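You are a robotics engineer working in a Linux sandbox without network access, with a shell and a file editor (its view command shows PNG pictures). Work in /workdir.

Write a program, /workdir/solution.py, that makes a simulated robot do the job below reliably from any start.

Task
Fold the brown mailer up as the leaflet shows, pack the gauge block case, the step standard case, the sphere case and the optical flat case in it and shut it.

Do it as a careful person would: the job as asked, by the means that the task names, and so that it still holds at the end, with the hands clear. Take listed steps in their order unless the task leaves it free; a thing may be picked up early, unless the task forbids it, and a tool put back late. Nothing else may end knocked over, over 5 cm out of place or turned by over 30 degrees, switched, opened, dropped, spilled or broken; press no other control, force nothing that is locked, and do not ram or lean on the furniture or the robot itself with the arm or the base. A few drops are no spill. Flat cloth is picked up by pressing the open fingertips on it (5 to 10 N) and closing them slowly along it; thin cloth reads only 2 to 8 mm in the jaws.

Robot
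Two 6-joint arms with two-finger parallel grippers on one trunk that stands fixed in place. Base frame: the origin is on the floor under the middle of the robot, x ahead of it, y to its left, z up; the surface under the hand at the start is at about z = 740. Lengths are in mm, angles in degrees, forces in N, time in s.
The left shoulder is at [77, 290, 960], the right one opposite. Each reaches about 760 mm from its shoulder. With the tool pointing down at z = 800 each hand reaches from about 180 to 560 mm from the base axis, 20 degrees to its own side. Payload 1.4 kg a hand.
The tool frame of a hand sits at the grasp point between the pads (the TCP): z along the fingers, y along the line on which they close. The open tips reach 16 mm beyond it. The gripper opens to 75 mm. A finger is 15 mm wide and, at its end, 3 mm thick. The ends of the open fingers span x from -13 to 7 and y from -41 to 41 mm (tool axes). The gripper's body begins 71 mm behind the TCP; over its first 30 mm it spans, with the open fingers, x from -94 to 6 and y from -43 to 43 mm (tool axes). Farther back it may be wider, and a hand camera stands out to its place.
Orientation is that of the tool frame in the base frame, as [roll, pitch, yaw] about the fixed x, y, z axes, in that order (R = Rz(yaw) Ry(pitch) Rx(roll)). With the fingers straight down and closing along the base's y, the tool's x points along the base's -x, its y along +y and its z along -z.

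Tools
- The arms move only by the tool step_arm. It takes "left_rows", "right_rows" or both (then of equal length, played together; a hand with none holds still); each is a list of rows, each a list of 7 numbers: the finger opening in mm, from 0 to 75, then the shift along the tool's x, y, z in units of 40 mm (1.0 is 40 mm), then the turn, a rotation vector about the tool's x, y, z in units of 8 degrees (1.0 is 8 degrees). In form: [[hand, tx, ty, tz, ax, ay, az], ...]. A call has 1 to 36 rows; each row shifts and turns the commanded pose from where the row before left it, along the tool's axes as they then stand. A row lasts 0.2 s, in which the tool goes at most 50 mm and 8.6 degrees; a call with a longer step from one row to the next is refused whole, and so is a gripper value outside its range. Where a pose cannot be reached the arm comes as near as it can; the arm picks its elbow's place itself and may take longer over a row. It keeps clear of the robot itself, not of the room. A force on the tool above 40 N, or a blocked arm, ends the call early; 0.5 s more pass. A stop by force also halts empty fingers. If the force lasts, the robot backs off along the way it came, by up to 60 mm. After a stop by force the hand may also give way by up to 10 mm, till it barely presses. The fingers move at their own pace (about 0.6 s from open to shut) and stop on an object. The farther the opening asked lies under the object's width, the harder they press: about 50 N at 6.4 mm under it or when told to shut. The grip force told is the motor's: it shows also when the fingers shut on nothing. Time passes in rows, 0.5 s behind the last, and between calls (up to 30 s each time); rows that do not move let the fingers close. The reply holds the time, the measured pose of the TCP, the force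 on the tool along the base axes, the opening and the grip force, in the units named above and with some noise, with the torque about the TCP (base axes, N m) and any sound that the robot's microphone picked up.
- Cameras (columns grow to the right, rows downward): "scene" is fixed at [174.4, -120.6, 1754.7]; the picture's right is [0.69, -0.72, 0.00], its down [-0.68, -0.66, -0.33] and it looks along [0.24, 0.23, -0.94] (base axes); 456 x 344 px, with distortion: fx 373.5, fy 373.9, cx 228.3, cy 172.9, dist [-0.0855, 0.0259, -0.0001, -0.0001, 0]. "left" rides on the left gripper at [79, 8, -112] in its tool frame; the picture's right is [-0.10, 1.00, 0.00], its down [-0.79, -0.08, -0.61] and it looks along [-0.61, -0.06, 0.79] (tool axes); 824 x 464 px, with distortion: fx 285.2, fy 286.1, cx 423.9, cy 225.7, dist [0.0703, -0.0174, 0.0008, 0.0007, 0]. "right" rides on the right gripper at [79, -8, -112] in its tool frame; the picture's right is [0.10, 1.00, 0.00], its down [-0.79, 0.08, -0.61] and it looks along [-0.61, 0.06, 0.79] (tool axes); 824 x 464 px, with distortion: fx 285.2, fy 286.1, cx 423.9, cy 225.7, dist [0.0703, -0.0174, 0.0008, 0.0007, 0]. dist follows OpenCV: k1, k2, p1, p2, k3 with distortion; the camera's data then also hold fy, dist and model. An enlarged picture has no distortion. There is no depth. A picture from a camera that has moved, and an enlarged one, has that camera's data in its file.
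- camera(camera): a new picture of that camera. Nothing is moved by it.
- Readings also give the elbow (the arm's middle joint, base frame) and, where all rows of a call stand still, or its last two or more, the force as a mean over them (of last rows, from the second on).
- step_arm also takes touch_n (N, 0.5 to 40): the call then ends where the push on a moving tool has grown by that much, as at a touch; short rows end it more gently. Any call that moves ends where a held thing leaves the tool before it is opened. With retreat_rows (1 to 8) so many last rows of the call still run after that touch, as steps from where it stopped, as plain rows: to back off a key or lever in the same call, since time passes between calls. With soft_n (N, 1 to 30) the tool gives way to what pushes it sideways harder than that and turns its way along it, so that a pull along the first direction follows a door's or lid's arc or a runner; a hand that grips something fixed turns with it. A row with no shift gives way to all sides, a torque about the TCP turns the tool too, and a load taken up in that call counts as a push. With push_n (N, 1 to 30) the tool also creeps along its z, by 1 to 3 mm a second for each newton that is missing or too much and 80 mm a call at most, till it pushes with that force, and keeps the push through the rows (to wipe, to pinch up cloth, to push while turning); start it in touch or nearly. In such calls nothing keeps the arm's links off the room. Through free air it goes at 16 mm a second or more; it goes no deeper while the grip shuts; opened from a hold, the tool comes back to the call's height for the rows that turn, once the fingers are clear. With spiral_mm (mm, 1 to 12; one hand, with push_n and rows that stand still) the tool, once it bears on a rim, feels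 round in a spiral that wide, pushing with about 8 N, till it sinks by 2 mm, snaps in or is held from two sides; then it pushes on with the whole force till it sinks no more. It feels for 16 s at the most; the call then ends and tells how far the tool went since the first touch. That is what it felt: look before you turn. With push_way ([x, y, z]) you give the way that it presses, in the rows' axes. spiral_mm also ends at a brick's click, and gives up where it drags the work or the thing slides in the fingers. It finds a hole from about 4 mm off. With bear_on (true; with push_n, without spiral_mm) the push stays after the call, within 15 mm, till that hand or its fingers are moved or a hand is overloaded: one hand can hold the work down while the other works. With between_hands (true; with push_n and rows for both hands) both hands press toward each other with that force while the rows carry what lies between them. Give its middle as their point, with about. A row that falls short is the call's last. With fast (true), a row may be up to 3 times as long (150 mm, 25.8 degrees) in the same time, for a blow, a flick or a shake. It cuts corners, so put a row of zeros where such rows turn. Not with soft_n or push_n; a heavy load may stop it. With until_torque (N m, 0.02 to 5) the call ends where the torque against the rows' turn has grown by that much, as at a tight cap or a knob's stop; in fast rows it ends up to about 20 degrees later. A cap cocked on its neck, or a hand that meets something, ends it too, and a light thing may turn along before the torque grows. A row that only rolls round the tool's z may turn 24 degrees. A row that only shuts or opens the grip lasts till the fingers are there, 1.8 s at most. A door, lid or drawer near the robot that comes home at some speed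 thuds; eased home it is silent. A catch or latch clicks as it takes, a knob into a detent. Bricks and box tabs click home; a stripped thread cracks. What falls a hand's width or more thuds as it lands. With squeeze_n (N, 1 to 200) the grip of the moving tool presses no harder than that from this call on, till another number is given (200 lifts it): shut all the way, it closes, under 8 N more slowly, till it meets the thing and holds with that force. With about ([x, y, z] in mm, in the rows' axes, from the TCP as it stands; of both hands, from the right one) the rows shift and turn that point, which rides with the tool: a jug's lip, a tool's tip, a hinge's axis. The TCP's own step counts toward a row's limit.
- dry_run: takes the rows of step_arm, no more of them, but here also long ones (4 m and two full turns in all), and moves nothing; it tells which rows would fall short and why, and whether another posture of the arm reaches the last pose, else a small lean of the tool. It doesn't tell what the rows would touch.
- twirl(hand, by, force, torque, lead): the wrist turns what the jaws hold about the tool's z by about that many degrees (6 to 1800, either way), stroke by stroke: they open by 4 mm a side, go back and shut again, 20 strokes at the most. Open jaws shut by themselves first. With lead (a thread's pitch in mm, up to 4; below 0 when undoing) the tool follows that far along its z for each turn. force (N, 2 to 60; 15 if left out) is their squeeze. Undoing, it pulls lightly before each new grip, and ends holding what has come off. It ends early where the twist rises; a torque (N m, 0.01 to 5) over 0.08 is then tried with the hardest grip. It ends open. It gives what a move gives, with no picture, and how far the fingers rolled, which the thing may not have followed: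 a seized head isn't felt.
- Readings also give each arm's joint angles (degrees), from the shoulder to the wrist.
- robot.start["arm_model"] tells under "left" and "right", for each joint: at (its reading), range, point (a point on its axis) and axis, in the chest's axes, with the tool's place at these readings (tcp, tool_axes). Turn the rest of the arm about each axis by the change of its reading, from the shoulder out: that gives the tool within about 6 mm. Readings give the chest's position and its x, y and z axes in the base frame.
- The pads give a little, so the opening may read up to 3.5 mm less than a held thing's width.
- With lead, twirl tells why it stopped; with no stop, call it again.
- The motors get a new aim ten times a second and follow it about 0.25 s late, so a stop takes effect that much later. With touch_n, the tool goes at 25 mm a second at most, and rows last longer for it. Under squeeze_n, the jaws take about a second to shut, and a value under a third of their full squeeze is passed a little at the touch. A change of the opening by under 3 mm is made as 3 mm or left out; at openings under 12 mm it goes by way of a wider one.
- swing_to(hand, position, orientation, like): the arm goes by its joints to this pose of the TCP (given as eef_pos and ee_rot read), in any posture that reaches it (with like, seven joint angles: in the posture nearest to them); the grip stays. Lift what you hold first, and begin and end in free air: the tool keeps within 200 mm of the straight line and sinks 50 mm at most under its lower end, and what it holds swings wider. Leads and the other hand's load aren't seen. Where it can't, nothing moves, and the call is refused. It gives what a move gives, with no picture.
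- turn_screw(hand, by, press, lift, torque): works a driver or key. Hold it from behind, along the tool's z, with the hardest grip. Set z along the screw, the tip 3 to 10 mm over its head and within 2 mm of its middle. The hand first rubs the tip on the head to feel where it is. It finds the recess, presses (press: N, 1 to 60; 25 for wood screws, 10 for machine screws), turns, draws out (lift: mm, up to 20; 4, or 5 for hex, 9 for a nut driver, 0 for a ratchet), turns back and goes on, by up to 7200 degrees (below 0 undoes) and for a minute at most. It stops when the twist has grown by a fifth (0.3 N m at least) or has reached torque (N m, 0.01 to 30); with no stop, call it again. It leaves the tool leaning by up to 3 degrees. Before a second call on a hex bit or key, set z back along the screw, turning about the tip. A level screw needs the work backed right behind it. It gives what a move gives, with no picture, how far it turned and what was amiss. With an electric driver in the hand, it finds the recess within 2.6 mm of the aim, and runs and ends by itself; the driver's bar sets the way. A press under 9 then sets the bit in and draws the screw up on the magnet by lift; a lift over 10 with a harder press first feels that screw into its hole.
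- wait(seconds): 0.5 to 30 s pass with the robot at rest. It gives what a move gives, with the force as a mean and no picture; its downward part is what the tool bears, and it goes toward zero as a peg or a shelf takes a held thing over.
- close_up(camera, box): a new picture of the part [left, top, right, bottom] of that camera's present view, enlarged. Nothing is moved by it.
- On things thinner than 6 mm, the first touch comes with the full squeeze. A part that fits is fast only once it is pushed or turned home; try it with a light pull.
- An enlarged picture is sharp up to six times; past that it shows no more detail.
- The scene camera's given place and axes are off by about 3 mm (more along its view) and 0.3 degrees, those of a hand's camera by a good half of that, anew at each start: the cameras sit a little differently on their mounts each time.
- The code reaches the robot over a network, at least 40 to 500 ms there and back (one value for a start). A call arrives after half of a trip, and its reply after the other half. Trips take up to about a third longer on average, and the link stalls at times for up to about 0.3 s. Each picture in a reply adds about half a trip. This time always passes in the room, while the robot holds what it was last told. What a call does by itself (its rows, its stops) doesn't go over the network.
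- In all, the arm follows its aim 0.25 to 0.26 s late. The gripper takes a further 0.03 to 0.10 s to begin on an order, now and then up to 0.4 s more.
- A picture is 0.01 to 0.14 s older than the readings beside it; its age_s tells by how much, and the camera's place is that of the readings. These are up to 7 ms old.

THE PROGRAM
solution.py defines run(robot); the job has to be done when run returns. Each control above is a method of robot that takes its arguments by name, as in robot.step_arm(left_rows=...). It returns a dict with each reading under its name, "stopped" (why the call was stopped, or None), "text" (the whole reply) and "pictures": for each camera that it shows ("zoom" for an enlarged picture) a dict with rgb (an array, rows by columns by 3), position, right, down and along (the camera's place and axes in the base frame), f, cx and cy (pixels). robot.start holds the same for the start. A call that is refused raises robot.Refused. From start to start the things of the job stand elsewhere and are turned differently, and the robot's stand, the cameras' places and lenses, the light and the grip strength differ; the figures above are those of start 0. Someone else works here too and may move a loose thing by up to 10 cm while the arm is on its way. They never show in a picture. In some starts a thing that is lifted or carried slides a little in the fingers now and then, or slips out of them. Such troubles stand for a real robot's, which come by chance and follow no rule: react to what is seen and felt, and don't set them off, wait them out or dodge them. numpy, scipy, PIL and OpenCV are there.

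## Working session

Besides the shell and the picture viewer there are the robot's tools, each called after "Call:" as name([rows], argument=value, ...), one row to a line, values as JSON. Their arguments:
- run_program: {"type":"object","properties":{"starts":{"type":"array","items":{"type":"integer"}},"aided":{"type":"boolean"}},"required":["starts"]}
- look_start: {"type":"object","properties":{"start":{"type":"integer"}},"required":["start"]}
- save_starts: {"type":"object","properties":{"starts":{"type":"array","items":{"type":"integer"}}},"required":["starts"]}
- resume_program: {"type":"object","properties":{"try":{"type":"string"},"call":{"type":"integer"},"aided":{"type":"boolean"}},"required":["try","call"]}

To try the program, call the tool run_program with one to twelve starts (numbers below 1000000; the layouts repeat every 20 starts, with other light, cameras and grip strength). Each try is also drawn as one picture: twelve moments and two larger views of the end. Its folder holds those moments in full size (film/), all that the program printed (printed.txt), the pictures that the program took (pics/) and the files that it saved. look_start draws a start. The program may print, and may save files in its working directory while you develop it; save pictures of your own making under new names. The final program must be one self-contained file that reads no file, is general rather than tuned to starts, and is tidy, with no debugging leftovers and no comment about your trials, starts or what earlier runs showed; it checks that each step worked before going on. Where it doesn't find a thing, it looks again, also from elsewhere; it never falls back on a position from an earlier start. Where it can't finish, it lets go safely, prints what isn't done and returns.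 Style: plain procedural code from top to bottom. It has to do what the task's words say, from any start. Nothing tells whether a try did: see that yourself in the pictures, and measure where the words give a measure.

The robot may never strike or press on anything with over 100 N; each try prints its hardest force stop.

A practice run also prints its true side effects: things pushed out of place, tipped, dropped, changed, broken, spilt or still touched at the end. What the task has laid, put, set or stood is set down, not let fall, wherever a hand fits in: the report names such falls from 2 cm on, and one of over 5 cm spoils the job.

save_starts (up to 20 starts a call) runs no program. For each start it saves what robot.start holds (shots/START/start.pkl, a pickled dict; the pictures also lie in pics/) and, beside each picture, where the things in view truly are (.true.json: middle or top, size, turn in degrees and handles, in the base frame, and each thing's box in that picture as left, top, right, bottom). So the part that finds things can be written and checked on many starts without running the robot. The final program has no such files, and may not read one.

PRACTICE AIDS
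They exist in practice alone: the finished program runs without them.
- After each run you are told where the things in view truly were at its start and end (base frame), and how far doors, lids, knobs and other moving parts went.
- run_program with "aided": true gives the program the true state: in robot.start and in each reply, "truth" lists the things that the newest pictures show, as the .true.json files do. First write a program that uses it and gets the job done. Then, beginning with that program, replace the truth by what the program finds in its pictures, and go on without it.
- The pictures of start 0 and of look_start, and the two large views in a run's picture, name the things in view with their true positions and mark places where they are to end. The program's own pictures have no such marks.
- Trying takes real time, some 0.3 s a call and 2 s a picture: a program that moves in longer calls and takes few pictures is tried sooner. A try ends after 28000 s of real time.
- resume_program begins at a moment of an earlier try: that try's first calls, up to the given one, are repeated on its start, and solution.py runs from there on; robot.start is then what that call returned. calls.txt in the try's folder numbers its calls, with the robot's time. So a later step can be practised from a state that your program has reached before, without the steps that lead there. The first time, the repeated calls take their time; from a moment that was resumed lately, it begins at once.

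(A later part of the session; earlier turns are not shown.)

```bash
cd /workdir; cat dev/p5.py dev/p6.py dev/p7.py
```

```text
# ---------------------------------------------------------------- the map of the table

def cells_within(points):
    mask = np.zeros(MAP_X.shape, np.uint8)
    fill_hull(mask, (np.asarray(points)[:, 1::-1] - (MAP_Y[0, 0], MAP_X[0, 0])) / CELL)
    return mask


def grown(mask, by):
    return cv2.dilate(mask, cv2.getStructuringElement(cv2.MORPH_ELLIPSE, (2 * int(by / CELL) + 1,) * 2))


def case_cells(name):
    return cells_within(carry(job.cases[name], case_corners(name)))


def mailer_cells(M):
    points = placed(frames_of(M, job.angles), OUTLINE, OUTLINE_OWNER)
    return np.max([cells_within(points[OUTLINE_OWNER == k]) for k in range(len(NAMES))], 0)


def best_spot(views, name):
    """The pose of a case that the views bear out best, or None."""
    found = [(T, fit) for view in views for T, fit in spot_case(view, name)
             if fit > 0.6 and all(apart(T, wrong)[0] > 20 for wrong in job.mistaken.get(name, []))]
    support = [sum(fit - 0.55 for other, fit in found if apart(other, T)[0] < 15) + own / 2 for T, own in found]
    return found[np.argmax(support)][0] if found and max(support) > 0.48 else None


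def view_table():
    """Looks the table over from both sides: finds the cases, and maps where it is bare and where other things stand."""
    views = []
    for hand in HANDS:
        job.arms[hand].grip = 0
    for x, y, pitch in ((290, 240, -3), (400, 350, 10), (470, 190, 15)):
        move({hand: [pose([x, SIGN[hand] * y, 985], attitude(0, pitch))] * 2 for hand in HANDS}, step=40)
        views += [look(hand) for hand in HANDS]
    job.cases = {name: T for name in CASES if name not in job.packed and (T := best_spot(views, name)) is not None}
    bare = np.any([bare_table(view) for view in views], 0).astype(np.uint8)
    bare = cv2.morphologyEx(bare, cv2.MORPH_OPEN, np.ones((3, 3)))
    top = cells_within(np.c_[MAP_X[bare > 0], MAP_Y[bare > 0]])
    job.free = top & (bare | grown(np.max([mailer_cells(job.M), *map(case_cells, job.cases)], 0), 20))
    things = cv2.morphologyEx(top & ~job.free & 1, cv2.MORPH_OPEN, np.ones((5, 5)))
    job.clearance = cv2.distanceTransform(1 - things, cv2.DIST_L2, 5) * CELL


def find_case(name):
    """Looks for a case all over the table, if need be from other places."""
    view_table()
    for x, y, yaw in ((330, 400, -40), (460, 220, 0), (330, 120, 30), (260, 330, -90)):
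        for hand in HANDS:
            if name not in job.cases:
                move({hand: [pose([x, SIGN[hand] * y, 990], attitude(SIGN[hand] * yaw, 10))] * 2}, step=40)
                T = best_spot([look(hand)], name)
                move({hand: parked(hand)}, step=40)
                if T is not None:
                    job.cases[name] = T
    if name not in job.cases:
        raise Unfinished(f'the {name} was not found')


# ---------------------------------------------------------------- handling the cases

HAND_RIM = np.array([(x, s * y, z) for s in (1, 0, -1) for x, y, z in
                     ((0, 42, 16), (-50, 50, -35), (-94, 54, -62), (-44, 54, -62), (6, 54, -62), (50, 12, -118), (98, 22, -105))])


def turn_about_up(yaw):
    return pose((0, 0, 0), turn(UP, yaw))


def grip_on_case(yaw, pitch):
    """The tool's pose in a case's frame."""
    return turn_about_up(yaw) @ tool_at((2 - pitch / 5, 0, 6), attitude(0, pitch), HEEL)


def width_across(name, yaw):
    return CASE_WIDTH if yaw % 180 else CASES[name].length


def finger_room(name, T, yaw):
    """How far the open fingertips stay from the other cases."""
    spread = min(width_across(name, yaw) + 18, 75) / 2 + 4
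    tips = carry(T @ turn_about_up(yaw), [(x, y, 0) for x in (-20, 0, 15) for y in (-spread, spread)])
    gaps = [np.linalg.norm(np.maximum(np.abs(carry(invert(place), tips)[:, :2]) - case_corners(other)[-1, :2], 0), axis=1).min()
            for other, place in job.cases.items() if other != name]
    return min(gaps, default=100)


def hand_room(T):
    """How far the low parts of a hand stay from the other things on the table and from the standing parts of the mailer."""
    points = carry(T, HAND_RIM)
    cells = (points[points[:, 2] < TABLE + 110, 1::-1] - (MAP_Y[0, 0], MAP_X[0, 0])) / CELL
    card = placed(frames_of(job.M, job.angles), OUTLINE, OUTLINE_OWNER)
    gaps = np.linalg.norm(card[card[:, 2] > TABLE + 20, None, :2] - points[:, :2], axis=2)
    return min(sample(job.clearance, cells[None]).min(), gaps.min(initial=100))


def strain(name, place, hand, yaw, pitch):
    """How badly a grip suits a case at a place: zero where the arm reaches it easily and the hand is clear of all."""
    T = place @ grip_on_case(yaw, pitch)
    reach = min(ease(hand, T), ease(hand, shifted(T, 100 * UP)))
    return (max(18 - reach, 0) + max(-3 * reach, 0) + 3 * max(6 - finger_room(name, place, yaw), 0)
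            + max(25 - hand_room(T), 0))


def pick_case(name, hand, yaw, pitch):
    """Takes a case after a last look at it. Gives the tool's pose in the case's frame, or None if it was not there."""
    arm, width, grip, start = job.arms[hand], width_across(name, yaw), grip_on_case(yaw, pitch), job.cases[name]
    arm.grip = 75
    high = shifted(start @ grip, 170 * UP)
    move({hand: [high, *[shifted(start @ grip, 90 * UP)] * 2]}, step=40)
    T, fit = fit_case(look(hand), name, lambda x: moved(start, x), [(0, 0, 0), (0, 0, 25), (0, 0, -25)], (4, 4, 8))
    if fit > 0.6 and apart(T, start)[0] < 25 and apart(T, start)[1] < 40:
        job.cases[name] = T
        arm.grip = min(width + 18, 75)
        move({hand: [shifted(T @ grip, height * UP) for height in (45, 25)]})
        settle(hand)
        move({hand: [T @ grip] * 2}, step=6)
        settle(hand, within=2)
        set_grip(hand, 0, squeeze_n=35)
        if width - 5 < job.reply[hand + '_opening'] < width + 3:
            return invert(T) @ where(hand)
        set_grip(hand, min(width + 18, 75), squeeze_n=200)
    else:
        job.mistaken[name] = [*job.mistaken.get(name, [])[-1:], start]
    move({hand: high})
    return None


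def holds_case(hand):
    return job.reply[hand + '_opening'] > CASE_WIDTH - 6


def put_case(name, hand, grip, goal, height):
    """Carries a case at a height to the goal and sets it down. Tells whether it stayed in the fingers all the way."""
    arm, width = job.arms[hand], job.reply[hand + '_opening']
    there = goal @ grip
    for stop in (shifted(arm.aim, height * UP), [shifted(there, height * UP)] * 2):
        if not (move({hand: stop}, step=20) and holds_case(hand)):
            set_grip(hand, 75, squeeze_n=200)
            lift(hand, by=max(0, TABLE + 170 - arm.aim[2, 3]))
            return False
    view, now = look(hand), where(hand)
    T, fit = fit_case(view, name, lambda x: nudge(now, np.array([x[0], 0, x[1], 0, 0, 0])) @ invert(grip), [(0, 0)], (3, 3))
    if fit > 0.5:
        there = goal @ invert(T) @ now
    move({hand: shifted(there, min(height, 70) * UP)})
    settle(hand)
    move({hand: shifted(there, 10 * UP)}, step=10)
    settle(hand, within=1.5)
    move({hand: [there, (there, -3 * UP, TIP), (there, -3 * UP, TIP)]}, step=4)
    held = holds_case(hand)
    move({hand: (there, -1.5 * UP, TIP)})
    set_grip(hand, min(width + 9, 75), squeeze_n=200)
    move({hand: shifted(there, 30 * UP)}, step=10)
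    move({hand: shifted(there, 130 * UP)})
    job.cases[name] = goal
    return held


# ---------------------------------------------------------------- making room

def sliding_area():
    """The cells that the mailer and the hand on it pass over on the way to the first work place."""
    return grown(np.max([mailer_cells(blend(job.M, WALL_PLACES['back'][0], s)) for s in np.linspace(0, 1.1, 8)], 0), 20)


def folding_area():
    """The cells that the mailer covers while it is folded, and those that the hands come low over."""
    parts = [cells_within(carry(BOX_PLACE, [(u, v, 0) for u in us for v in (-half, half)]))
             for us, half in (((-200, 120), 350), ((-200, 400), 180))]
    return np.max([*parts, *[grown(mailer_cells(place), 20) for place in WALL_PLACES['front']]], 0)


def packing_grips(name):
    case = CASES[name]
    return [(case.hand, yaw, case.pitch) for yaw in ((0, 90, 180, 270) if case.length == CASE_WIDTH else (0, 180))]


def free_places(name, area):
    """The places outside the area that have room for a case and the fingers, the handiest first."""
    case, free = CASES[name], job.free.copy()
    for other in job.cases:
        if other != name:
            free &= 1 - grown(case_cells(other), 5)
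    size = np.array([CASE_WIDTH, case.length]) / 2
    fits = [cv2.erode(mask, np.ones(2 * np.ceil((size + margin) / CELL).astype(int) + 1, np.uint8), borderValue=0)
            for mask, margin in ((free, (5, 15)), (1 - area, (0, 0)))]
    places = np.c_[MAP_X[fits[0] & fits[1] > 0], MAP_Y[fits[0] & fits[1] > 0]]
    handy, picked = np.array([530, SIGN[case.hand] * 200]), []
    for place in places[np.argsort(np.linalg.norm((places - handy) * (1.5, 1), axis=1))]:
        if len(picked) < 25 and all(np.abs(place - other).max() > 12 for other in picked):
            picked.append(place)
    return [on_table(*place, 0) for place in picked]


def plan_move(name, area):
    """How to move a case out of an area: the strain, the grip and the goal. At the goal it can be taken for packing."""
    grips = [(hand, yaw, pitch) for hand in HANDS for yaw in (0, 90, 180, 270) for pitch in (0, 12, 25, 38)
             if SIGN[hand] * job.cases[name][1, 3] > -80]
    picks = sorted((strain(name, job.cases[name], *grip) + 2 * bool(grip[1] % 180), grip) for grip in grips)[:6]
    best = (np.inf, None, None)
    for rank, goal in enumerate(free_places(name, area)):
        cost = rank / 5 + strain(name, goal, *packing_grips(name)[0])
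        for effort, (hand, yaw, pitch) in picks:
            for turned in {-yaw, -yaw + 90, -yaw - 90} if yaw % 180 else {-yaw}:
                if cost + effort < best[0] and (turned % 180 == 0 or CASES[name].length == CASE_WIDTH):
                    place = goal @ turn_about_up(turned)
                    total = cost + effort + strain(name, place, hand, yaw, pitch)
                    if total < best[0]:
                        best = (total, (hand, yaw, pitch), place)
    return best


def move_case(name, areas):
    """Takes a case out of the first of the areas, or where that is too hard, out of the next."""
    for _ in range(5):
        if name not in job.cases:
            find_case(name)
        plans = [plan_move(name, area) for area in areas]
        _, (effort, grip, goal) = min(enumerate(plans), key=lambda plan: plan[1][0] + 12 * plan[0])
        if effort > 60:
            raise Unfinished(f'there is no room for the {name} to wait')
        held = pick_case(name, *grip)
        if held is not None and put_case(name, grip[0], held, goal, 36):
            return
        find_case(name)
    raise Unfinished(f'the {name} could not be moved aside')


def lies_in(name, area):
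    if name not in job.cases:
        find_case(name)
    return (case_cells(name) & area).any()


def clear_the_way():
    """Moves the cases that lie where the mailer has to slide."""
    view_table()
    area = sliding_area()
    for name in CASES:
        if lies_in(name, area):
            move_case(name, [area | folding_area(), area])
    survey()


def make_room():
    """Moves the cases out of the way of the folding, to where they can be taken for packing."""
    view_table()
    area = folding_area() | grown(mailer_cells(job.M), 10)
    for name in CASES:
        if lies_in(name, area) or min(strain(name, job.cases[name], *grip) for grip in packing_grips(name)) > 5:
            move_case(name, [area])
    survey()


# ---------------------------------------------------------------- packing

def seat_of(name):
    return job.M @ pose((CASES[name].u, CASES[name].v, THICK))


def pack_case(name):
    for _ in range(6):
        if name not in job.cases:
            find_case(name)
        effort, grip = min((strain(name, job.cases[name], *grip), grip) for grip in packing_grips(name))
        if effort > 15:
            move_case(name, [grown(mailer_cells(job.M), 90)])
            continue
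        held = pick_case(name, *grip)
        if held is not None and put_case(name, grip[0], held, seat_of(name) @ turn_about_up(-grip[1]), 80):
            T, fit = fit_case(look(grip[0]), name, lambda x: moved(seat_of(name), x), [(0, 0, 0)], (4, 4, 8))
            job.packed[name] = invert(job.M) @ T
            del job.cases[name]
            survey()
            return
        find_case(name)
    raise Unfinished(f'the {name} could not be packed')


# ---------------------------------------------------------------- shutting

def grip_wall(hand):
    """Holds the box by one of its side walls."""
    def spot(w, force=None):
        return at(hand, (-27, 85, w), 0, 35, 0, HEEL, force)

    job.arms[hand].grip = 36
    move({hand: [spot(130), spot(75), spot(42)]})
    set_grip(hand, 0, squeeze_n=200)
    move({hand: spot(42, (0, 0, -12))}, step=12)


def let_go_wall(hand):
    move({hand: job.arms[hand].aim})
    set_grip(hand, 36)
    lift(hand)


def behind_wing(hand, wing, push=True):
    """The stop at which the fingertips bear on the outer face of a wing of the lid."""
    frame = panel_frames({'back': 89, 'lid': 10 * cs(wing)[0] * push, 'left wing': wing})['left wing']
    yaw = np.interp(wing, (0, 45, 90, 155), (-100, -85, -65, -35))
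    return at(hand, carry(frame, (158, 113, -3)), yaw, 57, 0, TIP, frame[:3, 2] * (1.8 + wing / 150) if push else None)


def fold_wing(hand, most):
    arm, side = job.arms[hand], job.M[:3, 1] * SIGN[hand]
    arm.grip, first = 0, behind_wing(hand, -25, False)
    move({hand: [ready(hand), shifted(first, 60 * side + 30 * UP), first]})
    move({hand: [behind_wing(hand, wing) for wing in (0, 22, 45, 67, 90, 110, 125, most - 12, most - 12)]}, step=15)
    bias = arm.bias
    settle(hand, within=1.5)
    move({hand: [behind_wing(hand, most)] * 2}, step=6)
    job.robot.wait(seconds=10)
    arm.bias = bias
    move({hand: [behind_wing(hand, wing, wing > 120) for wing in (130, 110, 90, 60)]}, step=20)
    move({hand: shifted(arm.aim, 50 * side + 40 * UP)})
    job.angles[hand + ' wing'] = 0.58 * most + 3


def on_lid(hand, lid, tuck, panel, place, roll, finger, force=None, v=0):
    """The stop at which a fingertip is at a place of the lid or the tuck flap: the back finger (1) or the front one (-1)."""
    frame = panel_frames({'back': 89, 'lid': lid, 'tuck': tuck})[panel]
    return at(hand, carry(frame, (place[0], v, place[1])), -90, 45, roll, (5, finger * job.arms[hand].grip / 2, 16), force)


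def crease_tuck(hand):
    spot = lambda lid, tuck, along=245: on_lid(hand, lid, tuck, 'tuck', (along, 1.5), lid + tuck, 0, v=40)
    job.arms[hand].grip = 50
    move({hand: [spot(0, 0, 310), spot(0, 0)]})
    set_grip(hand, 0)
    move({hand: [spot(-tuck / 12, tuck) for tuck in (20, 40, 60, 90, 90)]}, step=12)
    job.robot.wait(seconds=3)
    move({hand: [spot(-tuck / 12, tuck) for tuck in (60, 45)]}, step=12)
    set_grip(hand, 40)
    move({hand: spot(-5, 45, 300)})


def on_tuck(hand, lid, tuck, roll, moments, along=249.5, off=0):
    """The stop at which the front fingertip bears on the tuck flap, with these moments on the lid's crease and its own."""
    frames = panel_frames({'back': 89, 'lid': lid, 'tuck': tuck})
    place = carry(frames['tuck'], (along, 0, 0))
    levers = [place - carry(frames[name], (*PANELS[name][1], THICK / 2)) for name in ('lid', 'tuck')]
    back, up = np.linalg.solve([(-w, u) for u, _, w in levers], moments)
    return on_lid(hand, lid, tuck, 'tuck', (along, -off), roll, -1, np.array([back, 0, up]), -20)


def hold_rim(hand):
    job.arms[hand].grip = 0
    spot = lambda w, force=None: at(hand, (-20, 84, w), 0, 25, -32, HEEL, force)
    move({hand: [spot(130), spot(80), spot(68)]})
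    settle(hand)
    move({hand: [spot(61.5, (0, 0, -f)) for f in (0, 2)]}, step=3)
    move({hand: spot(61.5, (0, 0, -16))}, step=12)


def shut_lid(hand, most):
    arm = job.arms[hand]
    def go(*stops, step=8, **options):
        move({hand: list(stops)}, step=step, **options)
    arm.grip = 0
    first = on_tuck(hand, 0, 35, 55, (0, 0), 258, 8)[0]
    go(pose(first[:3, 3] + 40 * UP, first[:3, :3]), first, step=30)
    go(*[on_tuck(hand, 0, *s, 256, 3) for s in ((50, 55, (0, 50)), (70, 55, (0, 100)), (90, 50, (0, 130)))])
    go(*[on_tuck(hand, -3, *s, 256, 3) for s in ((110, 45, (0, 140)), (most, 45, (0, 140)))])
    settle(hand)
    job.robot.wait(seconds=3)
    go(*[on_tuck(hand, 0, *s, 256, 3) for s in ((90, 40, (0, 30)), (50, 20, (0, 0)))], step=15)
    arm.grip = 55
    rest = 0.58 * most - 4
    moments = lambda lid, tuck: (140 * np.clip(lid / 24, 0, 1), 140 * np.clip((tuck - rest + 14) / (most - rest + 14), 0, 1))
    state = lambda lid, tuck, roll: on_tuck(hand, lid, tuck, roll, moments(lid, tuck))
    go(state(0, rest - 20, 0), step=15)
    go(state(0, 85, -5), state(5, 105, -10))
    arm.grip = 48
    go(state(35, 110, 8), state(50, 112, 22))
    settle(hand)
    arm.grip = 43
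    go(state(62, 112, 32), state(70, 106, 39))
    top = lambda lid, roll, force: on_lid(hand, lid, 0, 'lid', (189, 0), roll, 1, np.array([0, 0, -force]), -20)
    go(top(72, 35, 2), top(74, 0, 2.5))
    go(top(90, 0, 3))
    go(top(90, 0, 8))
    job.robot.wait(seconds=10)
    go(top(90, 0, 0), top(80, 0, 0), top(50, 0, 0))


def fold_lid_flaps():
    for hand in HANDS:
        grip_wall(OTHER[hand])
        fold_wing(hand, 150)
        if hand == 'right':
            move({hand: ready(hand)}, step=40)
            crease_tuck(hand)
            job.angles['tuck'] = 45
        let_go_wall(OTHER[hand])
        survey(hand + ' wing', 'lid', 'tuck')


def shut_mailer():
    hold_rim('right')
    move({'left': ready('left')}, step=40)
    shut_lid('left', 125)
    lift(*HANDS)
    job.angles.update(lid=90, tuck=88)
    survey('lid')
    if angle_of('lid') < 85:
        raise Unfinished('the lid is not shut')


# ---------------------------------------------------------------- the job

def begin(robot):
    job.robot, job.reply = robot, robot.start
    job.arms = {hand: make_arm(robot.start, hand) for hand in HANDS}
    job.angles, job.tints, job.cases, job.packed, job.mistaken, job.heard = {}, {}, {}, {}, {}, ''


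STEPS = [
    ('finding the mailer', find_blank),
    ('bringing the mailer into reach', lambda: (clear_the_way(), bring_to(WALL_PLACES['back'][0]), find_blank(known=True))),
    ('making room', make_room),
    ('the back wall', lambda: raise_wall('back')),
    ('the front wall', lambda: raise_wall('front')),
    ('the ears', fold_ears),
    ('the right side wall', lambda: fold_side('right')),
    ('the left side wall', lambda: fold_side('left')),
    *[('packing the ' + name, lambda name=name: pack_case(name)) for name in CASES],
    ('the wings and the tuck flap', fold_lid_flaps),
    ('shutting the lid', shut_mailer)]
```

```bash
cd /workdir; cat dev/p2.py dev/p3.py
```

```text
# ---------------------------------------------------------------- the mailer's shape

THICK = 3.0


def both_sides(half):
    return half + [(u, -v) for u, v in half[::-1]]


def make_panels():
    """For each panel: its parent, a point of its crease, the way out from the crease and its outline in the blank."""
    panels = {
        'floor': (None, (0, 0), (1, 0), both_sides([(-54, 88.2), (54, 88.2)])),
        'front': ('floor', (-54, 0), (-1, 0),
                  both_sides([(-100.3, 0.1), (-102.3, 6.3), (-106, 9.8), (-111.1, 11.2), (-111.1, 85), (-54, 85)])),
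        'back': ('floor', (54, 0), (1, 0), both_sides([(54, 85), (112.2, 85)])),
        'lid': ('back', (112, 0), (1, 0), both_sides([(112.2, 77.3), (216.7, 77.3)])),
        'tuck': ('lid', (216.5, 0), (1, 0),
                 both_sides([(216.7, 72), (246, 72), (254.4, 70.3), (261.7, 65.4), (266.3, 58.4), (268.1, 50)]))}
    ear = [(57.3, 85), (57.3, 129.9), (61.3, 134), (93.4, 134), (107.5, 109.5), (109.2, 85)]
    paired = {
        'front ear': ('front', 85, [(-u, v) for u, v in ear]),
        'back ear': ('back', 85, ear),
        'outer': ('floor', 88.2, [(-53.8, 88.2), (-55.1, 95), (-55, 146.3), (55, 146.3), (55.1, 95), (53.8, 88.2)]),
        'top': ('outer', 146.3, [(-51, 146.3), (-50.5, 153), (50.5, 153), (51, 146.3)]),
        'inner': ('top', 153, [(-50.5, 153), (-47.7, 208), (-39, 208), (-36.6, 210.6), (-19.8, 210.6), (-17.3, 208),
                               (17.3, 208), (19.8, 210.6), (36.6, 210.6), (39, 208), (47.7, 208), (50.5, 153)]),
        'wing': ('lid', 77, [(115.1, 77.3), (115.9, 84.5), (119.5, 92.7), (125.3, 100.5), (134.4, 109.2),
                             (147.5, 118.6), (159, 125.3), (192.5, 125.3), (209.9, 77.3)])}
    for side, s in SIGN.items():
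        for name, (parent, v, outline) in paired.items():
            panels[side + ' ' + name] = (parent if parent in panels else side + ' ' + parent, (0, s * v), (0, s),
                                         [(a, s * b) for a, b in outline])
    return panels


def make_rim():
    """Points along the rim of every panel: their places, the rim's direction there and the panel's number."""
    places, ways, owners = [], [], []
    for k, name in enumerate(NAMES):
        corners = np.array(PANELS[name][3], float)
        for a, b in zip(corners, np.roll(corners, -1, 0)):
            count = int(np.linalg.norm(b - a) / 5)
            for s in (np.arange(count) + 0.5) / max(count, 1):
                places.append([*(a + (b - a) * s), 0])
                ways.append([*unit(b - a), 0])
                owners.append(k)
    return np.array(places), np.array(ways), np.array(owners)


def make_outline(name):
    corners = np.array(PANELS[name][3], float)
    return np.vstack([np.linspace(a, b, max(1, int(np.linalg.norm(b - a) / 15)), endpoint=False)
                      for a, b in zip(corners, np.roll(corners, -1, 0))])


PANELS = make_panels()
NAMES = list(PANELS)
RIM, RIM_WAY, RIM_OWNER = make_rim()
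OUTLINES = [make_outline(name) for name in NAMES]
OUTLINE = np.vstack([np.c_[outline, np.full(len(outline), THICK / 2)] for outline in OUTLINES])
OUTLINE_OWNER = np.repeat(np.arange(len(NAMES)), [len(outline) for outline in OUTLINES])


def panel_frames(angles):
    """Where each panel's flat coordinates go, in the mailer's frame, at these crease angles."""
    frames = {'floor': np.eye(4)}
    for name in NAMES[1:]:
        parent, crease, out, _ = PANELS[name]
        R, c = turn((out[1], -out[0], 0), angles.get(name, 0.0)), np.array([*crease, THICK / 2])
        frames[name] = frames[parent] @ pose(c - R @ c, R)
    return frames


# ---------------------------------------------------------------- pictures

def camera_pose(picture):
    U, _, V = np.linalg.svd(np.array([picture['right'], picture['down'], picture['along']], float).T)
    return pose(picture['position'], U @ V)


def to_pixels(picture, X):
    """Pixels of points given in the camera's frame."""
    depth = np.maximum(X[..., 2], 1e-3)
    x, y = X[..., 0] / depth, X[..., 1] / depth
    if 'dist' in picture:
        k1, k2, p1, p2, _ = picture['dist']
        r2 = np.minimum(x * x + y * y, 3.5)
        g = 1 + k1 * r2 + k2 * r2 * r2
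        x, y = x * g + 2 * p1 * x * y + p2 * (r2 + 2 * x * x), y * g + p1 * (r2 + 2 * y * y) + 2 * p2 * x * y
    return np.clip(np.stack([picture['f'] * x + picture['cx'], picture.get('fy', picture['f']) * y + picture['cy']], -1),
                   -5000, 5000)


def sample(image, pixels):
    return cv2.remap(image, pixels[..., 0].astype(np.float32), pixels[..., 1].astype(np.float32), cv2.INTER_LINEAR,
                     borderMode=cv2.BORDER_REPLICATE)


def fill_hull(image, pixels, value=1):
    cv2.fillConvexPoly(image, cv2.convexHull(np.round(pixels * 8).astype(np.int32)), value, shift=3)


def hand_shape(opening):
    """The corners of the two fingers and of the gripper's body, in the tool's frame."""
    finger = ((-6, 16, 3), (-22, -8, 8), (-52, -35, 18), (-90, -62, 27))
    fingers = [[(x, s * (opening / 2 + y), z) for far, z, thick in finger for x in (far, 6) for y in (0, thick)] for s in (1, -1)]
    return fingers + [[(x, y, z) for x in (-94, 10) for y in (-54, 54) for z in (-60, -100)]]


def make_view(camera, picture, C, hidden):
    """A picture with its camera's pose and its colours, taken against those of the table top."""
    image = cv2.GaussianBlur(picture['rgb'].astype(np.float32), (0, 0), 0.8) + 2
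    logs = np.log(image)
    warm, green, light = logs[..., 0] - logs[..., 2], logs[..., 1] - (logs[..., 0] + logs[..., 2]) / 2, image.mean(2)
    if camera not in job.tints:
        bright = light > 0.6 * np.percentile(light, 85)
        table = bright & (warm < np.percentile(warm[bright], 8) + 0.1)
        job.tints[camera] = [np.median(colour[table]) for colour in (warm, green, light)]
    warm, green, light = warm - job.tints[camera][0], green - job.tints[camera][1], light / job.tints[camera][2] * ~hidden
    card = (warm > 0.47) & (np.abs(green) < 0.14) & (light > 0.15)
    bare = (warm < 0.4) & (light > 0.5)
    evidence = cv2.resize(card.astype(np.float32) - bare, None, fx=0.25, fy=0.25, interpolation=cv2.INTER_AREA)
    return SimpleNamespace(picture=picture, C=C, warm=warm, green=green, light=light, card=card, bare=bare, evidence=evidence)


def look(camera):
    picture = job.robot.camera(camera=camera)['pictures'][camera]
    hidden = np.zeros(picture['rgb'].shape[:2], np.uint8)
    if camera == 'scene':
        return make_view(camera, picture, camera_pose(picture), hidden > 0)
    mount = invert(read_pose(job.reply, camera)) @ camera_pose(picture) @ job.arms[camera].seat
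    for part in hand_shape(job.reply[camera + '_opening']):
        fill_hull(hidden, to_pixels(picture, carry(invert(mount), part)))
    view = make_view(camera, picture, where(camera) @ mount, cv2.dilate(hidden, np.ones((9, 9), np.uint8)) > 0)
    view.mount = mount
    return view


def climb(score, start, steps, halvings):
    """Searches from start for the highest score, in ever smaller steps along each axis."""
    x, best = np.array(start, float), score(np.array(start, float))
    for scale in 0.5 ** np.arange(halvings + 1):
        for _ in range(8):
            before = best
            for step in np.vstack([np.diag(steps), -np.diag(steps)]) * scale:
                value = score(x + step)
                if value > best:
                    x, best = x + step, value
            if best == before:
                break
    return x, best


# ---------------------------------------------------------------- finding the mailer

def silhouette(picture, frames):
    """The rim points on the mailer's outline, for panel frames in the camera's frame: their flat places, panels,
    pixels and outward normals."""
    rows, columns = picture['rgb'].shape[:2]
    mask = np.zeros((rows, columns), np.uint8)
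    for T, outline in zip(frames, OUTLINES):
        for w in (0, THICK / 2, THICK):
            X = carry(T, np.c_[outline, np.full(len(outline), w)])
            if (X[:, 2] > 10).sum() > 2:
                cv2.fillPoly(mask, [np.round(to_pixels(picture, X[X[:, 2] > 10]) * 8).astype(np.int32)], 1, shift=3)
    middle = RIM + [0, 0, THICK / 2]
    X = placed(frames, middle, RIM_OWNER)
    pixels = to_pixels(picture, X)
    along = to_pixels(picture, placed(frames, middle + RIM_WAY, RIM_OWNER)) - pixels
    size = np.linalg.norm(along, axis=1)
    normals = np.c_[along[:, 1], -along[:, 0]] / np.maximum(size, 1e-6)[:, None]
    ok = ((X[:, 2] > 30) & (np.hypot(X[:, 0], X[:, 1]) < 1.7 * X[:, 2]) & (pixels > 5).all(1)
          & (pixels < [columns - 6, rows - 6]).all(1) & (size > 0.25 * picture['f'] / np.maximum(X[:, 2], 1)))
    rise = ((to_pixels(picture, placed(frames, RIM + [0, 0, THICK], RIM_OWNER)) - pixels) * normals).sum(1)
    ahead, behind = [sample(mask, (pixels + s * (np.abs(rise) + 2.5)[:, None] * normals)[None])[0] for s in (1, -1)]
    ok &= ahead != behind
    outward = np.where(ahead < behind, 1, -1)
    places = np.c_[RIM[:, :2], np.where(rise * outward > 0, THICK, 0)]
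    return (places[ok], RIM_OWNER[ok], to_pixels(picture, placed(frames, places, RIM_OWNER))[ok],
            (normals * outward[:, None])[ok])


def placed(frames, places, owners):
    return np.einsum('nij,nj->ni', frames[owners, :3, :3], places) + frames[owners, :3, 3]


def find_edges(view, pixels, normals, reach):
    """How far along each normal the card gives way to a lit background, and whether it does."""
    s = np.arange(-reach - 3, reach + 3.01, 0.5)
    line = pixels[:, None] + s[None, :, None] * normals[:, None]
    warm, light, green = sample(view.warm, line), sample(view.light, line), sample(view.green, line)
    inside, outside, slope, s = warm[:, :-12], warm[:, 12:], warm[:, 4:-8] - warm[:, 8:-4], s[6:-6]
    ok = (inside > 0.4) & (outside < 0.4) & (inside - outside > 0.25) & (light[:, 12:] > 0.45) & (green[:, :-12] > -0.14)
    k = np.clip(np.argmax(np.where(ok, slope * (1 - 0.4 * np.abs(s) / reach), -1), 1), 1, len(s) - 2)
    i = np.arange(len(pixels))
    a, b, c = slope[i, k - 1], slope[i, k], slope[i, k + 1]
    return s[k] + 0.5 * np.clip(0.5 * (a - c) / np.minimum(a - 2 * b + c, -1e-4), -1, 1), ok[i, k] & (b > 0.13)


def frames_of(M, angles):
    return M @ np.array(list(panel_frames(angles).values()))


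def align(views, frames_at, start, spread, reaches):
    """Lays the outline on the card's edges. frames_at gives the panels' frames in each camera for a set of numbers,
    which are expected within spread of zero. Gives the numbers, how sure each is and the edges' misses."""
    x, doubt, misses = np.array(start, float), np.array(spread, float), np.zeros(0)
    for reach in reaches:
        edges = []
        for view, frames in zip(views, frames_at(x)):
            places, owners, pixels, normals = silhouette(view.picture, frames)
            off, ok = find_edges(view, pixels, normals, reach) if len(pixels) else (np.zeros(0), np.zeros(0, bool))
            edges.append((places[ok], owners[ok], normals[ok], ((pixels * normals).sum(1) + off)[ok]))

        def misses_at(x):
            return np.concatenate([(to_pixels(view.picture, placed(frames, places, owners)) * normals).sum(1) - goal
                                   for view, frames, (places, owners, normals, goal) in zip(views, frames_at(x), edges)])

        misses = misses_at(x)
        J = np.array([misses_at(x + d) - misses for d in np.eye(len(x)) * 0.01]).T / 0.01
        for _ in range(4):
            weight = 1 / (1 + (misses * 4 / reach) ** 2) / (0.4 + reach / 8) ** 2
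            covariance = np.linalg.inv(J.T @ (J * weight[:, None]) + np.diag(np.power(spread, -2.0)))
            step = -covariance @ (J.T @ (weight * misses) + x / np.square(spread))
            x, misses, doubt = x + step, misses + J @ step, np.sqrt(np.diag(covariance))
    return x, doubt, misses


def covered(view, frames):
    """The part of a view's evidence that the mailer covers."""
    pixels = to_pixels(view.picture, placed(invert(view.C) @ frames, OUTLINE, OUTLINE_OWNER))
    mask = np.zeros(view.evidence.shape, np.uint8)
    for outline in np.split(np.round((pixels - 1.5) * 2).astype(np.int32), np.cumsum([len(o) for o in OUTLINES[:-1]])):
        cv2.fillPoly(mask, [outline], 1, shift=3)
    return mask


def agreement(views, M, angles):
    frames = frames_of(M, angles)
    return sum(view.evidence[covered(view, frames) > 0].sum() for view in views)


def disagreement(views):
    """The share of the mailer, as it is believed to be, that the views contradict."""
    frames, wrong, seen = frames_of(job.M, job.angles), 0, 1
    for view in views:
        mask, spot = covered(view, frames), np.ones((3, 3), np.uint8)
        inside, around = view.evidence[cv2.erode(mask, spot) > 0], cv2.dilate(mask, spot, iterations=6) > cv2.dilate(mask, spot)
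        wrong += (inside < -0.5).sum() + (view.evidence[around] > 0.9).sum()
        seen += (inside > 0.5).sum()
    return wrong / seen if seen > 100 else 1.0


def moved(M, x):
    return M @ pose([x[0], x[1], 0], turn(UP, x[2]))


def search_mailer(views, reach, turns):
    """Tries places all round the one where the mailer was expected, and takes the best."""
    def score(x):
        return agreement(views, moved(job.M, x), job.angles)

    steps = np.arange(-reach, reach + 1, 40)
    tries = sorted(((u, v, yaw) for u in steps for v in steps for yaw in range(-turns, turns + 1, 20)), key=score)
    job.M = moved(job.M, max((climb(score, x, (16, 16, 8), 3) for x in tries[-4:]), key=lambda found: found[1])[0])


def fit_mailer(views, loose):
    """Fits the mailer's pose and creases to the views. The loose creases may be far from their expected angles."""
    names = list(dict.fromkeys([*loose, *job.angles]))
    expected = np.array([job.angles.get(name, 0.0) for name in names])
    spread = np.r_[30, 30, 15, [30 if name in loose else 4 for name in names], np.full(2 * len(views), 0.12)]
    count = 3 + len(names)

    def state(x):
        return moved(job.M, x), dict(zip(names, expected + x[3:]))

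    def score(x):
        return agreement(views, *state(x)) - 2 * np.square(x / spread[:len(x)]).sum()

    def frames_at(x):
        frames = frames_of(*state(x[:count]))
        return [invert(nudge(view.C, np.r_[0, 0, 0, tilt, 0])) @ frames for view, tilt in zip(views, x[count:].reshape(-1, 2))]

    x = np.zeros(count)
    for _ in range(2):
        x[:3] = climb(lambda shift: score(np.r_[shift, x[3:]]), x[:3], (8, 8, 4), 2)[0]
        for k in range(3, 3 + len(loose)):
            x[k] = max(np.arange(-10, 146, 5) - expected[k - 3], key=lambda a: score(np.r_[x[:k], a, x[k + 1:]]))
    x, doubt, _ = align(views, frames_at, np.r_[x, np.zeros(2 * len(views))], spread, (10, 6, 4, 3))
    job.M, job.angles = state(x[:count])
    job.doubt = dict(zip(names, doubt[3:]))


def glance(hand):
    """Corrects the mailer's pose by a picture from where the hand is. Tells whether it lies where it was thought to."""
    view = look(hand)
    x = align([view], lambda x: [invert(view.C) @ frames_of(moved(job.M, x), job.angles)], np.zeros(3), (2, 2, 0.4), (10, 6, 4))[0]
    job.M = moved(job.M, x)
    return disagreement([view]) < 0.1


# ---------------------------------------------------------------- calibration

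def place_camera(view):
    """The camera's pose as the outline of the flat blank shows it, or None."""
    frames = frames_of(job.M, {})
    _, _, pixels, normals = silhouette(view.picture, invert(view.C) @ frames)
    if len(pixels) < 60:
        return None
    steps = np.arange(-48, 49, 3.0)
    shifts = np.stack(np.meshgrid(steps, steps), -1).reshape(-1, 1, 2)
    card, bare = [cv2.GaussianBlur(mask.astype(np.float32), (0, 0), 3) for mask in (view.card, view.bare)]
    score = (sample(card, pixels - 6 * normals + shifts) * sample(bare, pixels + 6 * normals + shifts)).sum(1)
    dx, dy = np.degrees(shifts[np.argmax(score), 0] / view.picture['f']) * 0.85
    x, _, misses = align([view], lambda x: [invert(nudge(view.C, x)) @ frames], (0, 0, 0, dy, -dx, 0),
                         (20, 20, 20, 5, 5, 5), (16, 12, 8, 6, 4, 3))
    good = np.abs(misses) < 1
    return nudge(view.C, x) if good.sum() > 70 and good.mean() > 0.75 else None


def camera_shift(views):
    """How the camera sits off its told place, from where the tip of the shut fingers shows in these views."""
    tip = carry(invert(views[0].mount), (6, 0, 16))
    expected = to_pixels(views[0].picture, tip)
    grid = np.stack(np.meshgrid(np.arange(-120, 121), np.arange(-100, 161)), -1) / 8 + expected
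    grey = np.percentile([sample(view.picture['rgb'].mean(2).astype(np.float32), grid) for view in views], 70, axis=0)
    dark = grey < (np.median(grey[:20]) + np.percentile(grey[-40:], 10)) / 2
    top = np.argmax(dark.sum(1) > 24)
    off = np.array([grid[top + 24:top + 80][dark[top + 24:top + 80]][:, 0].mean(), grid[top, 0, 1]]) - expected
    return pose(np.r_[-off * tip[2] / views[0].picture['f'], 0]) if np.abs(off).max() < 9 else np.eye(4)


def parked(hand):
    return pose([300, SIGN[hand] * 300, 985], attitude())


def fit_errors(arm):
    """Fits the arm's errors to the poses that its camera saw. Gives each view's miss in mm."""
    torques = [weight_torques(arm, q) for q, _ in arm.views]

    def misses(x):
        errors = USUAL_ERRORS + x * ERROR_SPREAD
        offs = [invert(true_pose(arm, q, errors, t)) @ T for (q, T), t in zip(arm.views, torques)]
        return np.concatenate([np.r_[D[:3, 3] / 0.7, cv2.Rodrigues(D[:3, :3])[0].ravel() * 400] for D in offs] + [x * 0.5])

    found = least_squares(misses, (arm.errors - USUAL_ERRORS) / ERROR_SPREAD, loss='soft_l1', f_scale=2.0, max_nfev=30,
                          diff_step=1e-3)
    arm.errors = USUAL_ERRORS + found.x * ERROR_SPREAD
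    arm.aim = true_pose(arm, arm.q)
    return np.linalg.norm(found.fun[:-len(found.x)].reshape(-1, 6)[:, :3], axis=1) * 0.7


def calibrate(hand):
    """Looks at the flat blank from the postures that the job uses, and learns where the hand truly is."""
    arm, s = job.arms[hand], SIGN[hand]
    arm.views, arm.grip, views = [], 0, []
    stops = [(-20, 110, 170, 0, 10, 0), (-60, 170, 90, 10, 0, -20), (0, 170, 80, -60, 10, 0), (10, 150, 120, -85, 40, 10),
             (70, 120, 100, -100, 25, 0), (130, 60, 130, -70, 10, 15), (40, 0, 90, -30, 0, 20), (-30, -40, 110, -10, 25, -15),
             (-80, 10, 80, 20, 20, 0), (-60, 60, 70, -80, 30, -15), (0, 90, 70, -90, 0, 15), (20, 220, 195, -15, 5, 0)]
    for u, v, w, yaw, pitch, roll in stops:
        T = pose(job.M[:3, 3]) @ tool_at([u, s * v, w], attitude(s * yaw, pitch, s * roll))
        if ease(hand, T) < 3:
            continue
        move({hand: [T, T]}, step=40)
        views.append(look(hand))
        C = place_camera(views[-1])
        if C is not None:
            arm.views.append((joints_now(hand), C @ invert(views[-1].mount)))
            if len(arm.views) == 1:
                fit_errors(arm)
    move({hand: parked(hand)}, step=40)
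    if len(arm.views) < 5:
        return False
    shift, mount = camera_shift(views), views[0].mount
    arm.seat = arm.seat @ shift
    arm.views = [(q, T @ mount @ invert(mount @ shift)) for q, T in arm.views]
    return np.sort(fit_errors(arm))[-2] < 2.5


def find_blank(known=False):
    """Finds the flat blank and calibrates both arms on it. It has to lie still from the first picture to the last."""
    for _ in range(4):
        move({hand: [parked(hand)] * 2 for hand in HANDS}, step=40)
        if not known:
            job.M = on_table(400, 0, 0)
            views = [look(camera) for camera in (*HANDS, 'scene')]
            search_mailer(views, 200, 60)
            fit_mailer(views[2:], ())
        if all(calibrate(hand) for hand in HANDS):
            before = job.M
            move({'left': [parked('left')] * 2})
            fit_mailer([look('left')], ())
            if apart(before, job.M)[0] < 6 and apart(before, job.M)[1] < 1.5:
                job.M = before
                return
        known = False
    raise Unfinished('the flat mailer was not found')


# ---------------------------------------------------------------- finding the cases

CASE_WIDTH = 36.0
CASES = {   # in the order of packing: the size, the hand that packs it, its place in the mailer and the tool's pitch there
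    'step standard case': SimpleNamespace(length=50.0, height=18.0, hand='left', u=25, v=29, pitch=40),
    'sphere case': SimpleNamespace(length=36.0, height=24.0, hand='right', u=25, v=-34, pitch=40),
    'gauge block case': SimpleNamespace(length=58.0, height=20.0, hand='left', u=-17, v=28, pitch=20),
    'optical flat case': SimpleNamespace(length=42.0, height=18.0, hand='right', u=-17, v=-37, pitch=20)}
CELL = 5.0
MAP_X, MAP_Y = np.meshgrid(np.arange(100, 850, CELL), np.arange(-700, 700, CELL), indexing='ij')


def case_corners(name):
    """The frame of a case lies under its middle, with y along its length."""
    case = CASES[name]
    return np.array([(x * CASE_WIDTH / 2, y * case.length / 2, z) for z in (0, case.height) for x in (-1, 1) for y in (-1, 1)])


def case_colours(view, name):
    """Where a view shows the colour of a case, and where it shows the white of a label."""
    warm, green, light = view.warm, view.green, view.light
    white = (warm > 0.09) & (warm < 0.47) & (np.abs(green) < 0.15) & (light > 0.25)
    own = {'gauge block case': (green < -0.15) & (warm > -0.2), 'step standard case': (warm < -0.38) & (green < 0.25),
           'sphere case': green > 0.2 - 0.1 * np.minimum(warm, 0), 'optical flat case': white}[name]
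    return own & (light > 0.1), white


def fit_case(view, name, pose_at, starts, steps):
    """Lays a case's outline on its colour, from each of the starts. Gives its pose and how well it fits, up to 1."""
    own, white = case_colours(view, name)
    corners, inward = case_corners(name), invert(view.C)
    middle = carry(inward @ pose_at(starts[0]), corners.mean(0))
    zoom, centre = middle[2] / view.picture['f'] * 1.4, to_pixels(view.picture, middle)
    grid = (np.stack(np.meshgrid(np.arange(200), np.arange(200)), -1) - 100) / zoom + centre
    inside = ((grid > 0) & (grid < own.shape[::-1])).all(-1)
    own, white, other, ground = [sample(mask.astype(np.float32), grid) * inside for mask in (
        own, white, ~own & ~white & (view.light > 0), view.card | (view.warm < 0.09) & (np.abs(view.green) < 0.14) & (view.light > 0.3))]

    def cover(x, points):
        mask = np.zeros((200, 200), np.uint8)
        fill_hull(mask, (to_pixels(view.picture, carry(inward @ pose_at(x), points)) - centre) * zoom + 100)
        return mask

    evidence, label = own - other, corners[4:] * (0.55, 0.55, 1)
    x, _ = max((climb(lambda x: cv2.mean(evidence * cover(x, corners) + (white - 1) * cover(x, label))[0], x, steps, 4)
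                for x in starts), key=lambda found: found[1])
    body = cover(x, corners)
    around = cv2.dilate(body, np.ones((17, 17), np.uint8)) - cv2.dilate(body, np.ones((5, 5), np.uint8))
    filled = cv2.morphologyEx(np.maximum(own, white), cv2.MORPH_CLOSE, np.ones((7, 7), np.uint8))
    light = sample(view.light, grid)
    ink, paper = np.percentile(light[cover(x, label) > 0], (10, 80)) if cover(x, label).any() and around.any() else (0, 0)
    if paper == 0:
        return pose_at(x), 0
    return pose_at(x), min(cv2.mean(filled, body)[0], cv2.mean(own, body)[0] / 0.4, cv2.mean(white, cover(x, label))[0] ** 2,
                           cv2.mean(ground, around)[0] + 0.3, 1 - cv2.mean(own, around)[0], 4.5 * (1 - ink / paper),
                           paper / max(np.percentile(light[around > 0], 70), 0.1) - 0.42)


def spot_case(view, name):
    """The poses at which a view may show a case, each with how well it fits."""
    own = cv2.morphologyEx(case_colours(view, name)[0].astype(np.uint8), cv2.MORPH_OPEN, np.ones((3, 3), np.uint8))
    _, _, stats, centres = cv2.connectedComponentsWithStats(cv2.morphologyEx(own, cv2.MORPH_CLOSE, np.ones((5, 5), np.uint8)))
    found, picture = [], view.picture
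    lens = np.array([[picture['f'], 0, picture['cx']], [0, picture['fy'], picture['cy']], [0, 0, 1]])
    for area, centre in zip(stats[1:, 4], centres[1:]):
        ray = view.C[:3, :3] @ np.r_[cv2.undistortPoints(centre[None], lens, np.array(picture['dist'], float)).ravel(), 1]
        depth = (TABLE + CASES[name].height / 2 - view.C[2, 3]) / min(ray[2], -0.01)
        x, y, _ = view.C[:3, 3] + depth * ray
        if 150 < x < 800 and abs(y) < 600 and unit(ray)[2] < -0.5 and 400 < area * (depth / picture['f']) ** 2 < 6000:
            found.append(fit_case(view, name, lambda p: on_table(*p), [(x, y, yaw) for yaw in (0, 45, 90, 135)], (4, 4, 12)))
    return found


def bare_table(view):
    """The cells of the map that a view shows as bare table top."""
    X = carry(invert(view.C), np.stack([MAP_X, MAP_Y, np.full_like(MAP_X, TABLE)], -1))
    pixels = to_pixels(view.picture, X)
    contrast = cv2.morphologyEx(np.log(view.light + 0.05), cv2.MORPH_GRADIENT, np.ones((5, 5)))
    table = (view.warm > -0.2) & (view.warm < 0.08) & (np.abs(view.green) < 0.08) & (view.light > 0.55) & (contrast < 0.12)
    inside = (np.hypot(X[..., 0], X[..., 1]) < 1.7 * X[..., 2]) & ((pixels > 0) & (pixels < table.shape[::-1])).all(-1)
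    return inside & (sample(table.astype(np.float32), pixels) > 0.5)
```

```bash
cd /workdir; grep -n "===== 8" runs/067_start18/log.txt; awk '/===== 8/{f=1} f' runs/067_start18/log.txt | cut -c1-210 | head -32; echo; grep -B6 -A12 "STOPPED 184" runs/067_start0/log.txt | cut -c1-200
```

```text
326:===== 8 packing the step standard case call 493
===== 8 packing the step standard case call 493
#494 pick_case l(125,220,95) e(-1,-1,-2) F(-1,-0,-0) o74.9 
#495 CASE step s pick_case [534.5 215.  740. ] 0 tilt 0 q 0.76 ([538.0, 205.0, 749.0], 180.0, 0)
#496 pick_case l(126,225,32) e(0,0,-0) F(-0,-0,-0) o67.9 
#497 pick_case l(125,225,6) e(-0,0,-1) F(1,-0,-1) o67.9 
#498 pick_case grip l 49.3 st(538,207,9,-180)
#499 put_case l(125,227,83) e(-1,2,-3) F(-0,-0,1) o49.3 st(538,208,86,-180 t1)
#500 put_case l(18,30,86) e(-1,1,-1) F(1,-0,-0) o49.3 M(381,-92,1,-12) Lwin=2 st(426,16,89,179 t1)
#501 CASE step s put_case [423.8  22.4 821.2] -1 tilt 0 q 0.03 ([426.0, 16.0, 829.0], 179.0, 1)
#502 put_case l(18,32,77) e(-0,3,-1) F(-0,-0,2) o49.3 st(425,16,79,179 t1)
#505 put_case l(50,2,63) e(31,-27,46) F(2,-2,-11) o49.3 M(401,-110,1,-15) Linn=96 Ltop=83 lid=-1 st(457,-14,70,179 t10)
#509 put_case l(57,-2,64) e(35,-31,53) F(5,-3,-20) o49.3 M(406,-114,1,-16) Lwin=-3 st(463,-18,70,179 t13)
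#510 put_case l(57,-1,64) e(35,-30,53) F(4,-4,-18) o49.3 
#511 put_case grip l 58.1 M(406,-96,2,-13) front=88 Linn=95 Lwin=-1 st(444,6,18,72 t90)
#512 put_case l(8,39,21) e(-14,10,-20) F(-0,-0,0) o58.1 M(399,-83,1,-10) Ltop=85 st(445,10,18,79 t90)
#513 put_case l(11,36,121) e(-11,7,-19) F(-0,-0,-0) o58.1 
#514 CASE step s pack_case [455.8  15.5 743. ] 78 tilt 0 q 0.06 ([445.0, 10.0, 758.0], 79.0, 90)
#515 survey l(-46,213,193) e(-11,-1,-12) F(2,-0,1) o0.0 r(-30,-219,204) e(-1,-1,-0) F(-0,1,0) o0.0 
#517 FIT (399.8,-74.7,-10.0) true(399,-83,-10) dis 0.001 back=89~0 Lout=92~0 Rout=90~0[90] front=88~0[89] Rfrear=84~1[90] Rbaear=91~4[90] Lfrear=76~2 Lbaear=94~4 Rtop=88~4[81] Rinn=95~4[99] Ltop=86~4 Linn=95~4 
===== 9 packing the sphere case call 517
#518 pick_case r(168,-189,96) e(-2,-0,0) F(0,0,-0) o74.9 
#519 CASE sphere pick_case [ 525.5 -292.   740. ] -1 tilt 0 q 0.76 ([529.0, -300.0, 752.0], 90.0, 0)
#520 pick_case r(156,-192,33) e(0,1,2) F(1,-0,-0) o53.9 
#523 pick_case r(157,-191,6) e(1,2,-0) F(-1,-0,1) o53.9 
#524 pick_case grip r 35.3 
#525 put_case r(156,-193,84) e(0,0,-2) F(-1,-1,2) o35.3 sp(530,-300,91,90)
#526 put_case r(20,-34,88) e(1,-0,0) F(-0,-0,-1) o35.3 M(370,18,1,-34) lid=2 sp(425,-122,94,80 t1) st(459,78,18,56 t90)
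#527 CASE sphere put_case [ 470.  -122.5  819.9] -10 tilt 0 q 0.03 ([425.0, -122.0, 834.0], 80.0, 1)
#528 put_case r(21,-33,78) e(2,1,1) F(-1,1,-1) o35.3 M(370,20,1,-35) sp(425,-120,85,80 t1)
#532 put_case r(28,-27,32) e(8,6,14) F(0,1,-5) o35.3 M(369,24,2,-35) Rwin=-2 sp(432,-115,40,80 t3) st(461,81,18,55 t90)
#536 put_case r(34,-22,33) e(11,11,22) F(2,3,-20) o35.3 M(370,27,2,-34) Rinn=98 sp(437,-112,38,80 t4) st(462,84,18,56 t90)
#537 put_case r(35,-23,33) e(12,10,22) F(1,4,-19) o35.3 

#175 put_case l(203,300,143) e(1,-1,-0) F(-1,1,-0) o66.7 
#176 pick_case r(12,-278,95) e(2,-1,-1) F(-1,-1,-0) o75.0 
#177 CASE optica pick_case [ 368.1 -297.2  740. ] 9 tilt 0 q 0.94 ([372.0, -298.0, 749.0], 8.0, 0)
#178 pick_case r(10,-278,33) e(0,-1,2) F(1,1,-1) o53.9 
#181 pick_case r(7,-278,5) e(-3,-1,-1) F(0,-0,-0) o53.9 
#183 pick_case grip r 35.2 op(375,-297,9,8)
STOPPED 184 stopped in row 2 (right hand): the held thing left the tool; the commanded pose is now the measured one
#184 put_case r(11,-271,41) e(0,0,0) F(2,-0,-0) o15.6 op(376,-301,9,0)
#185 put_case grip r 74.8 
#186 lift r(11,-271,154) e(-0,-0,-0) F(0,-0,1) o74.8 
#187 view_table l(-44,260,231) e(2,-1,2) F(-0,-0,-0) o0.0 r(-64,-218,230) e(2,0,1) F(1,-0,0) o0.0 
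#190 view_table l(75,368,233) e(3,1,4) F(2,1,1) o0.0 r(45,-334,228) e(3,-1,-1) F(-2,-0,-1) o0.0 
#193 view_table l(137,203,231) e(1,-1,1) F(1,-0,-0) o0.0 r(122,-176,230) e(1,0,1) F(-3,0,-1) o0.0 
#196 pick_case r(21,-283,101) e(1,-0,4) F(-0,0,0) o75.0 
#197 CASE optica pick_case [ 374.3 -298.5  740. ] 1 tilt 0 q 0.90 ([376.0, -301.0, 749.0], 0.0, 0)
#198 pick_case r(21,-280,35) e(-0,0,3) F(-1,0,-1) o60.1 
#200 pick_case r(22,-280,7) e(1,0,0) F(1,0,-1) o60.1 
#201 pick_case grip r 41.1 
#202 put_case r(21,-280,43) e(0,0,0) F(1,1,0) o41.1 op(375,-301,45,0)
```

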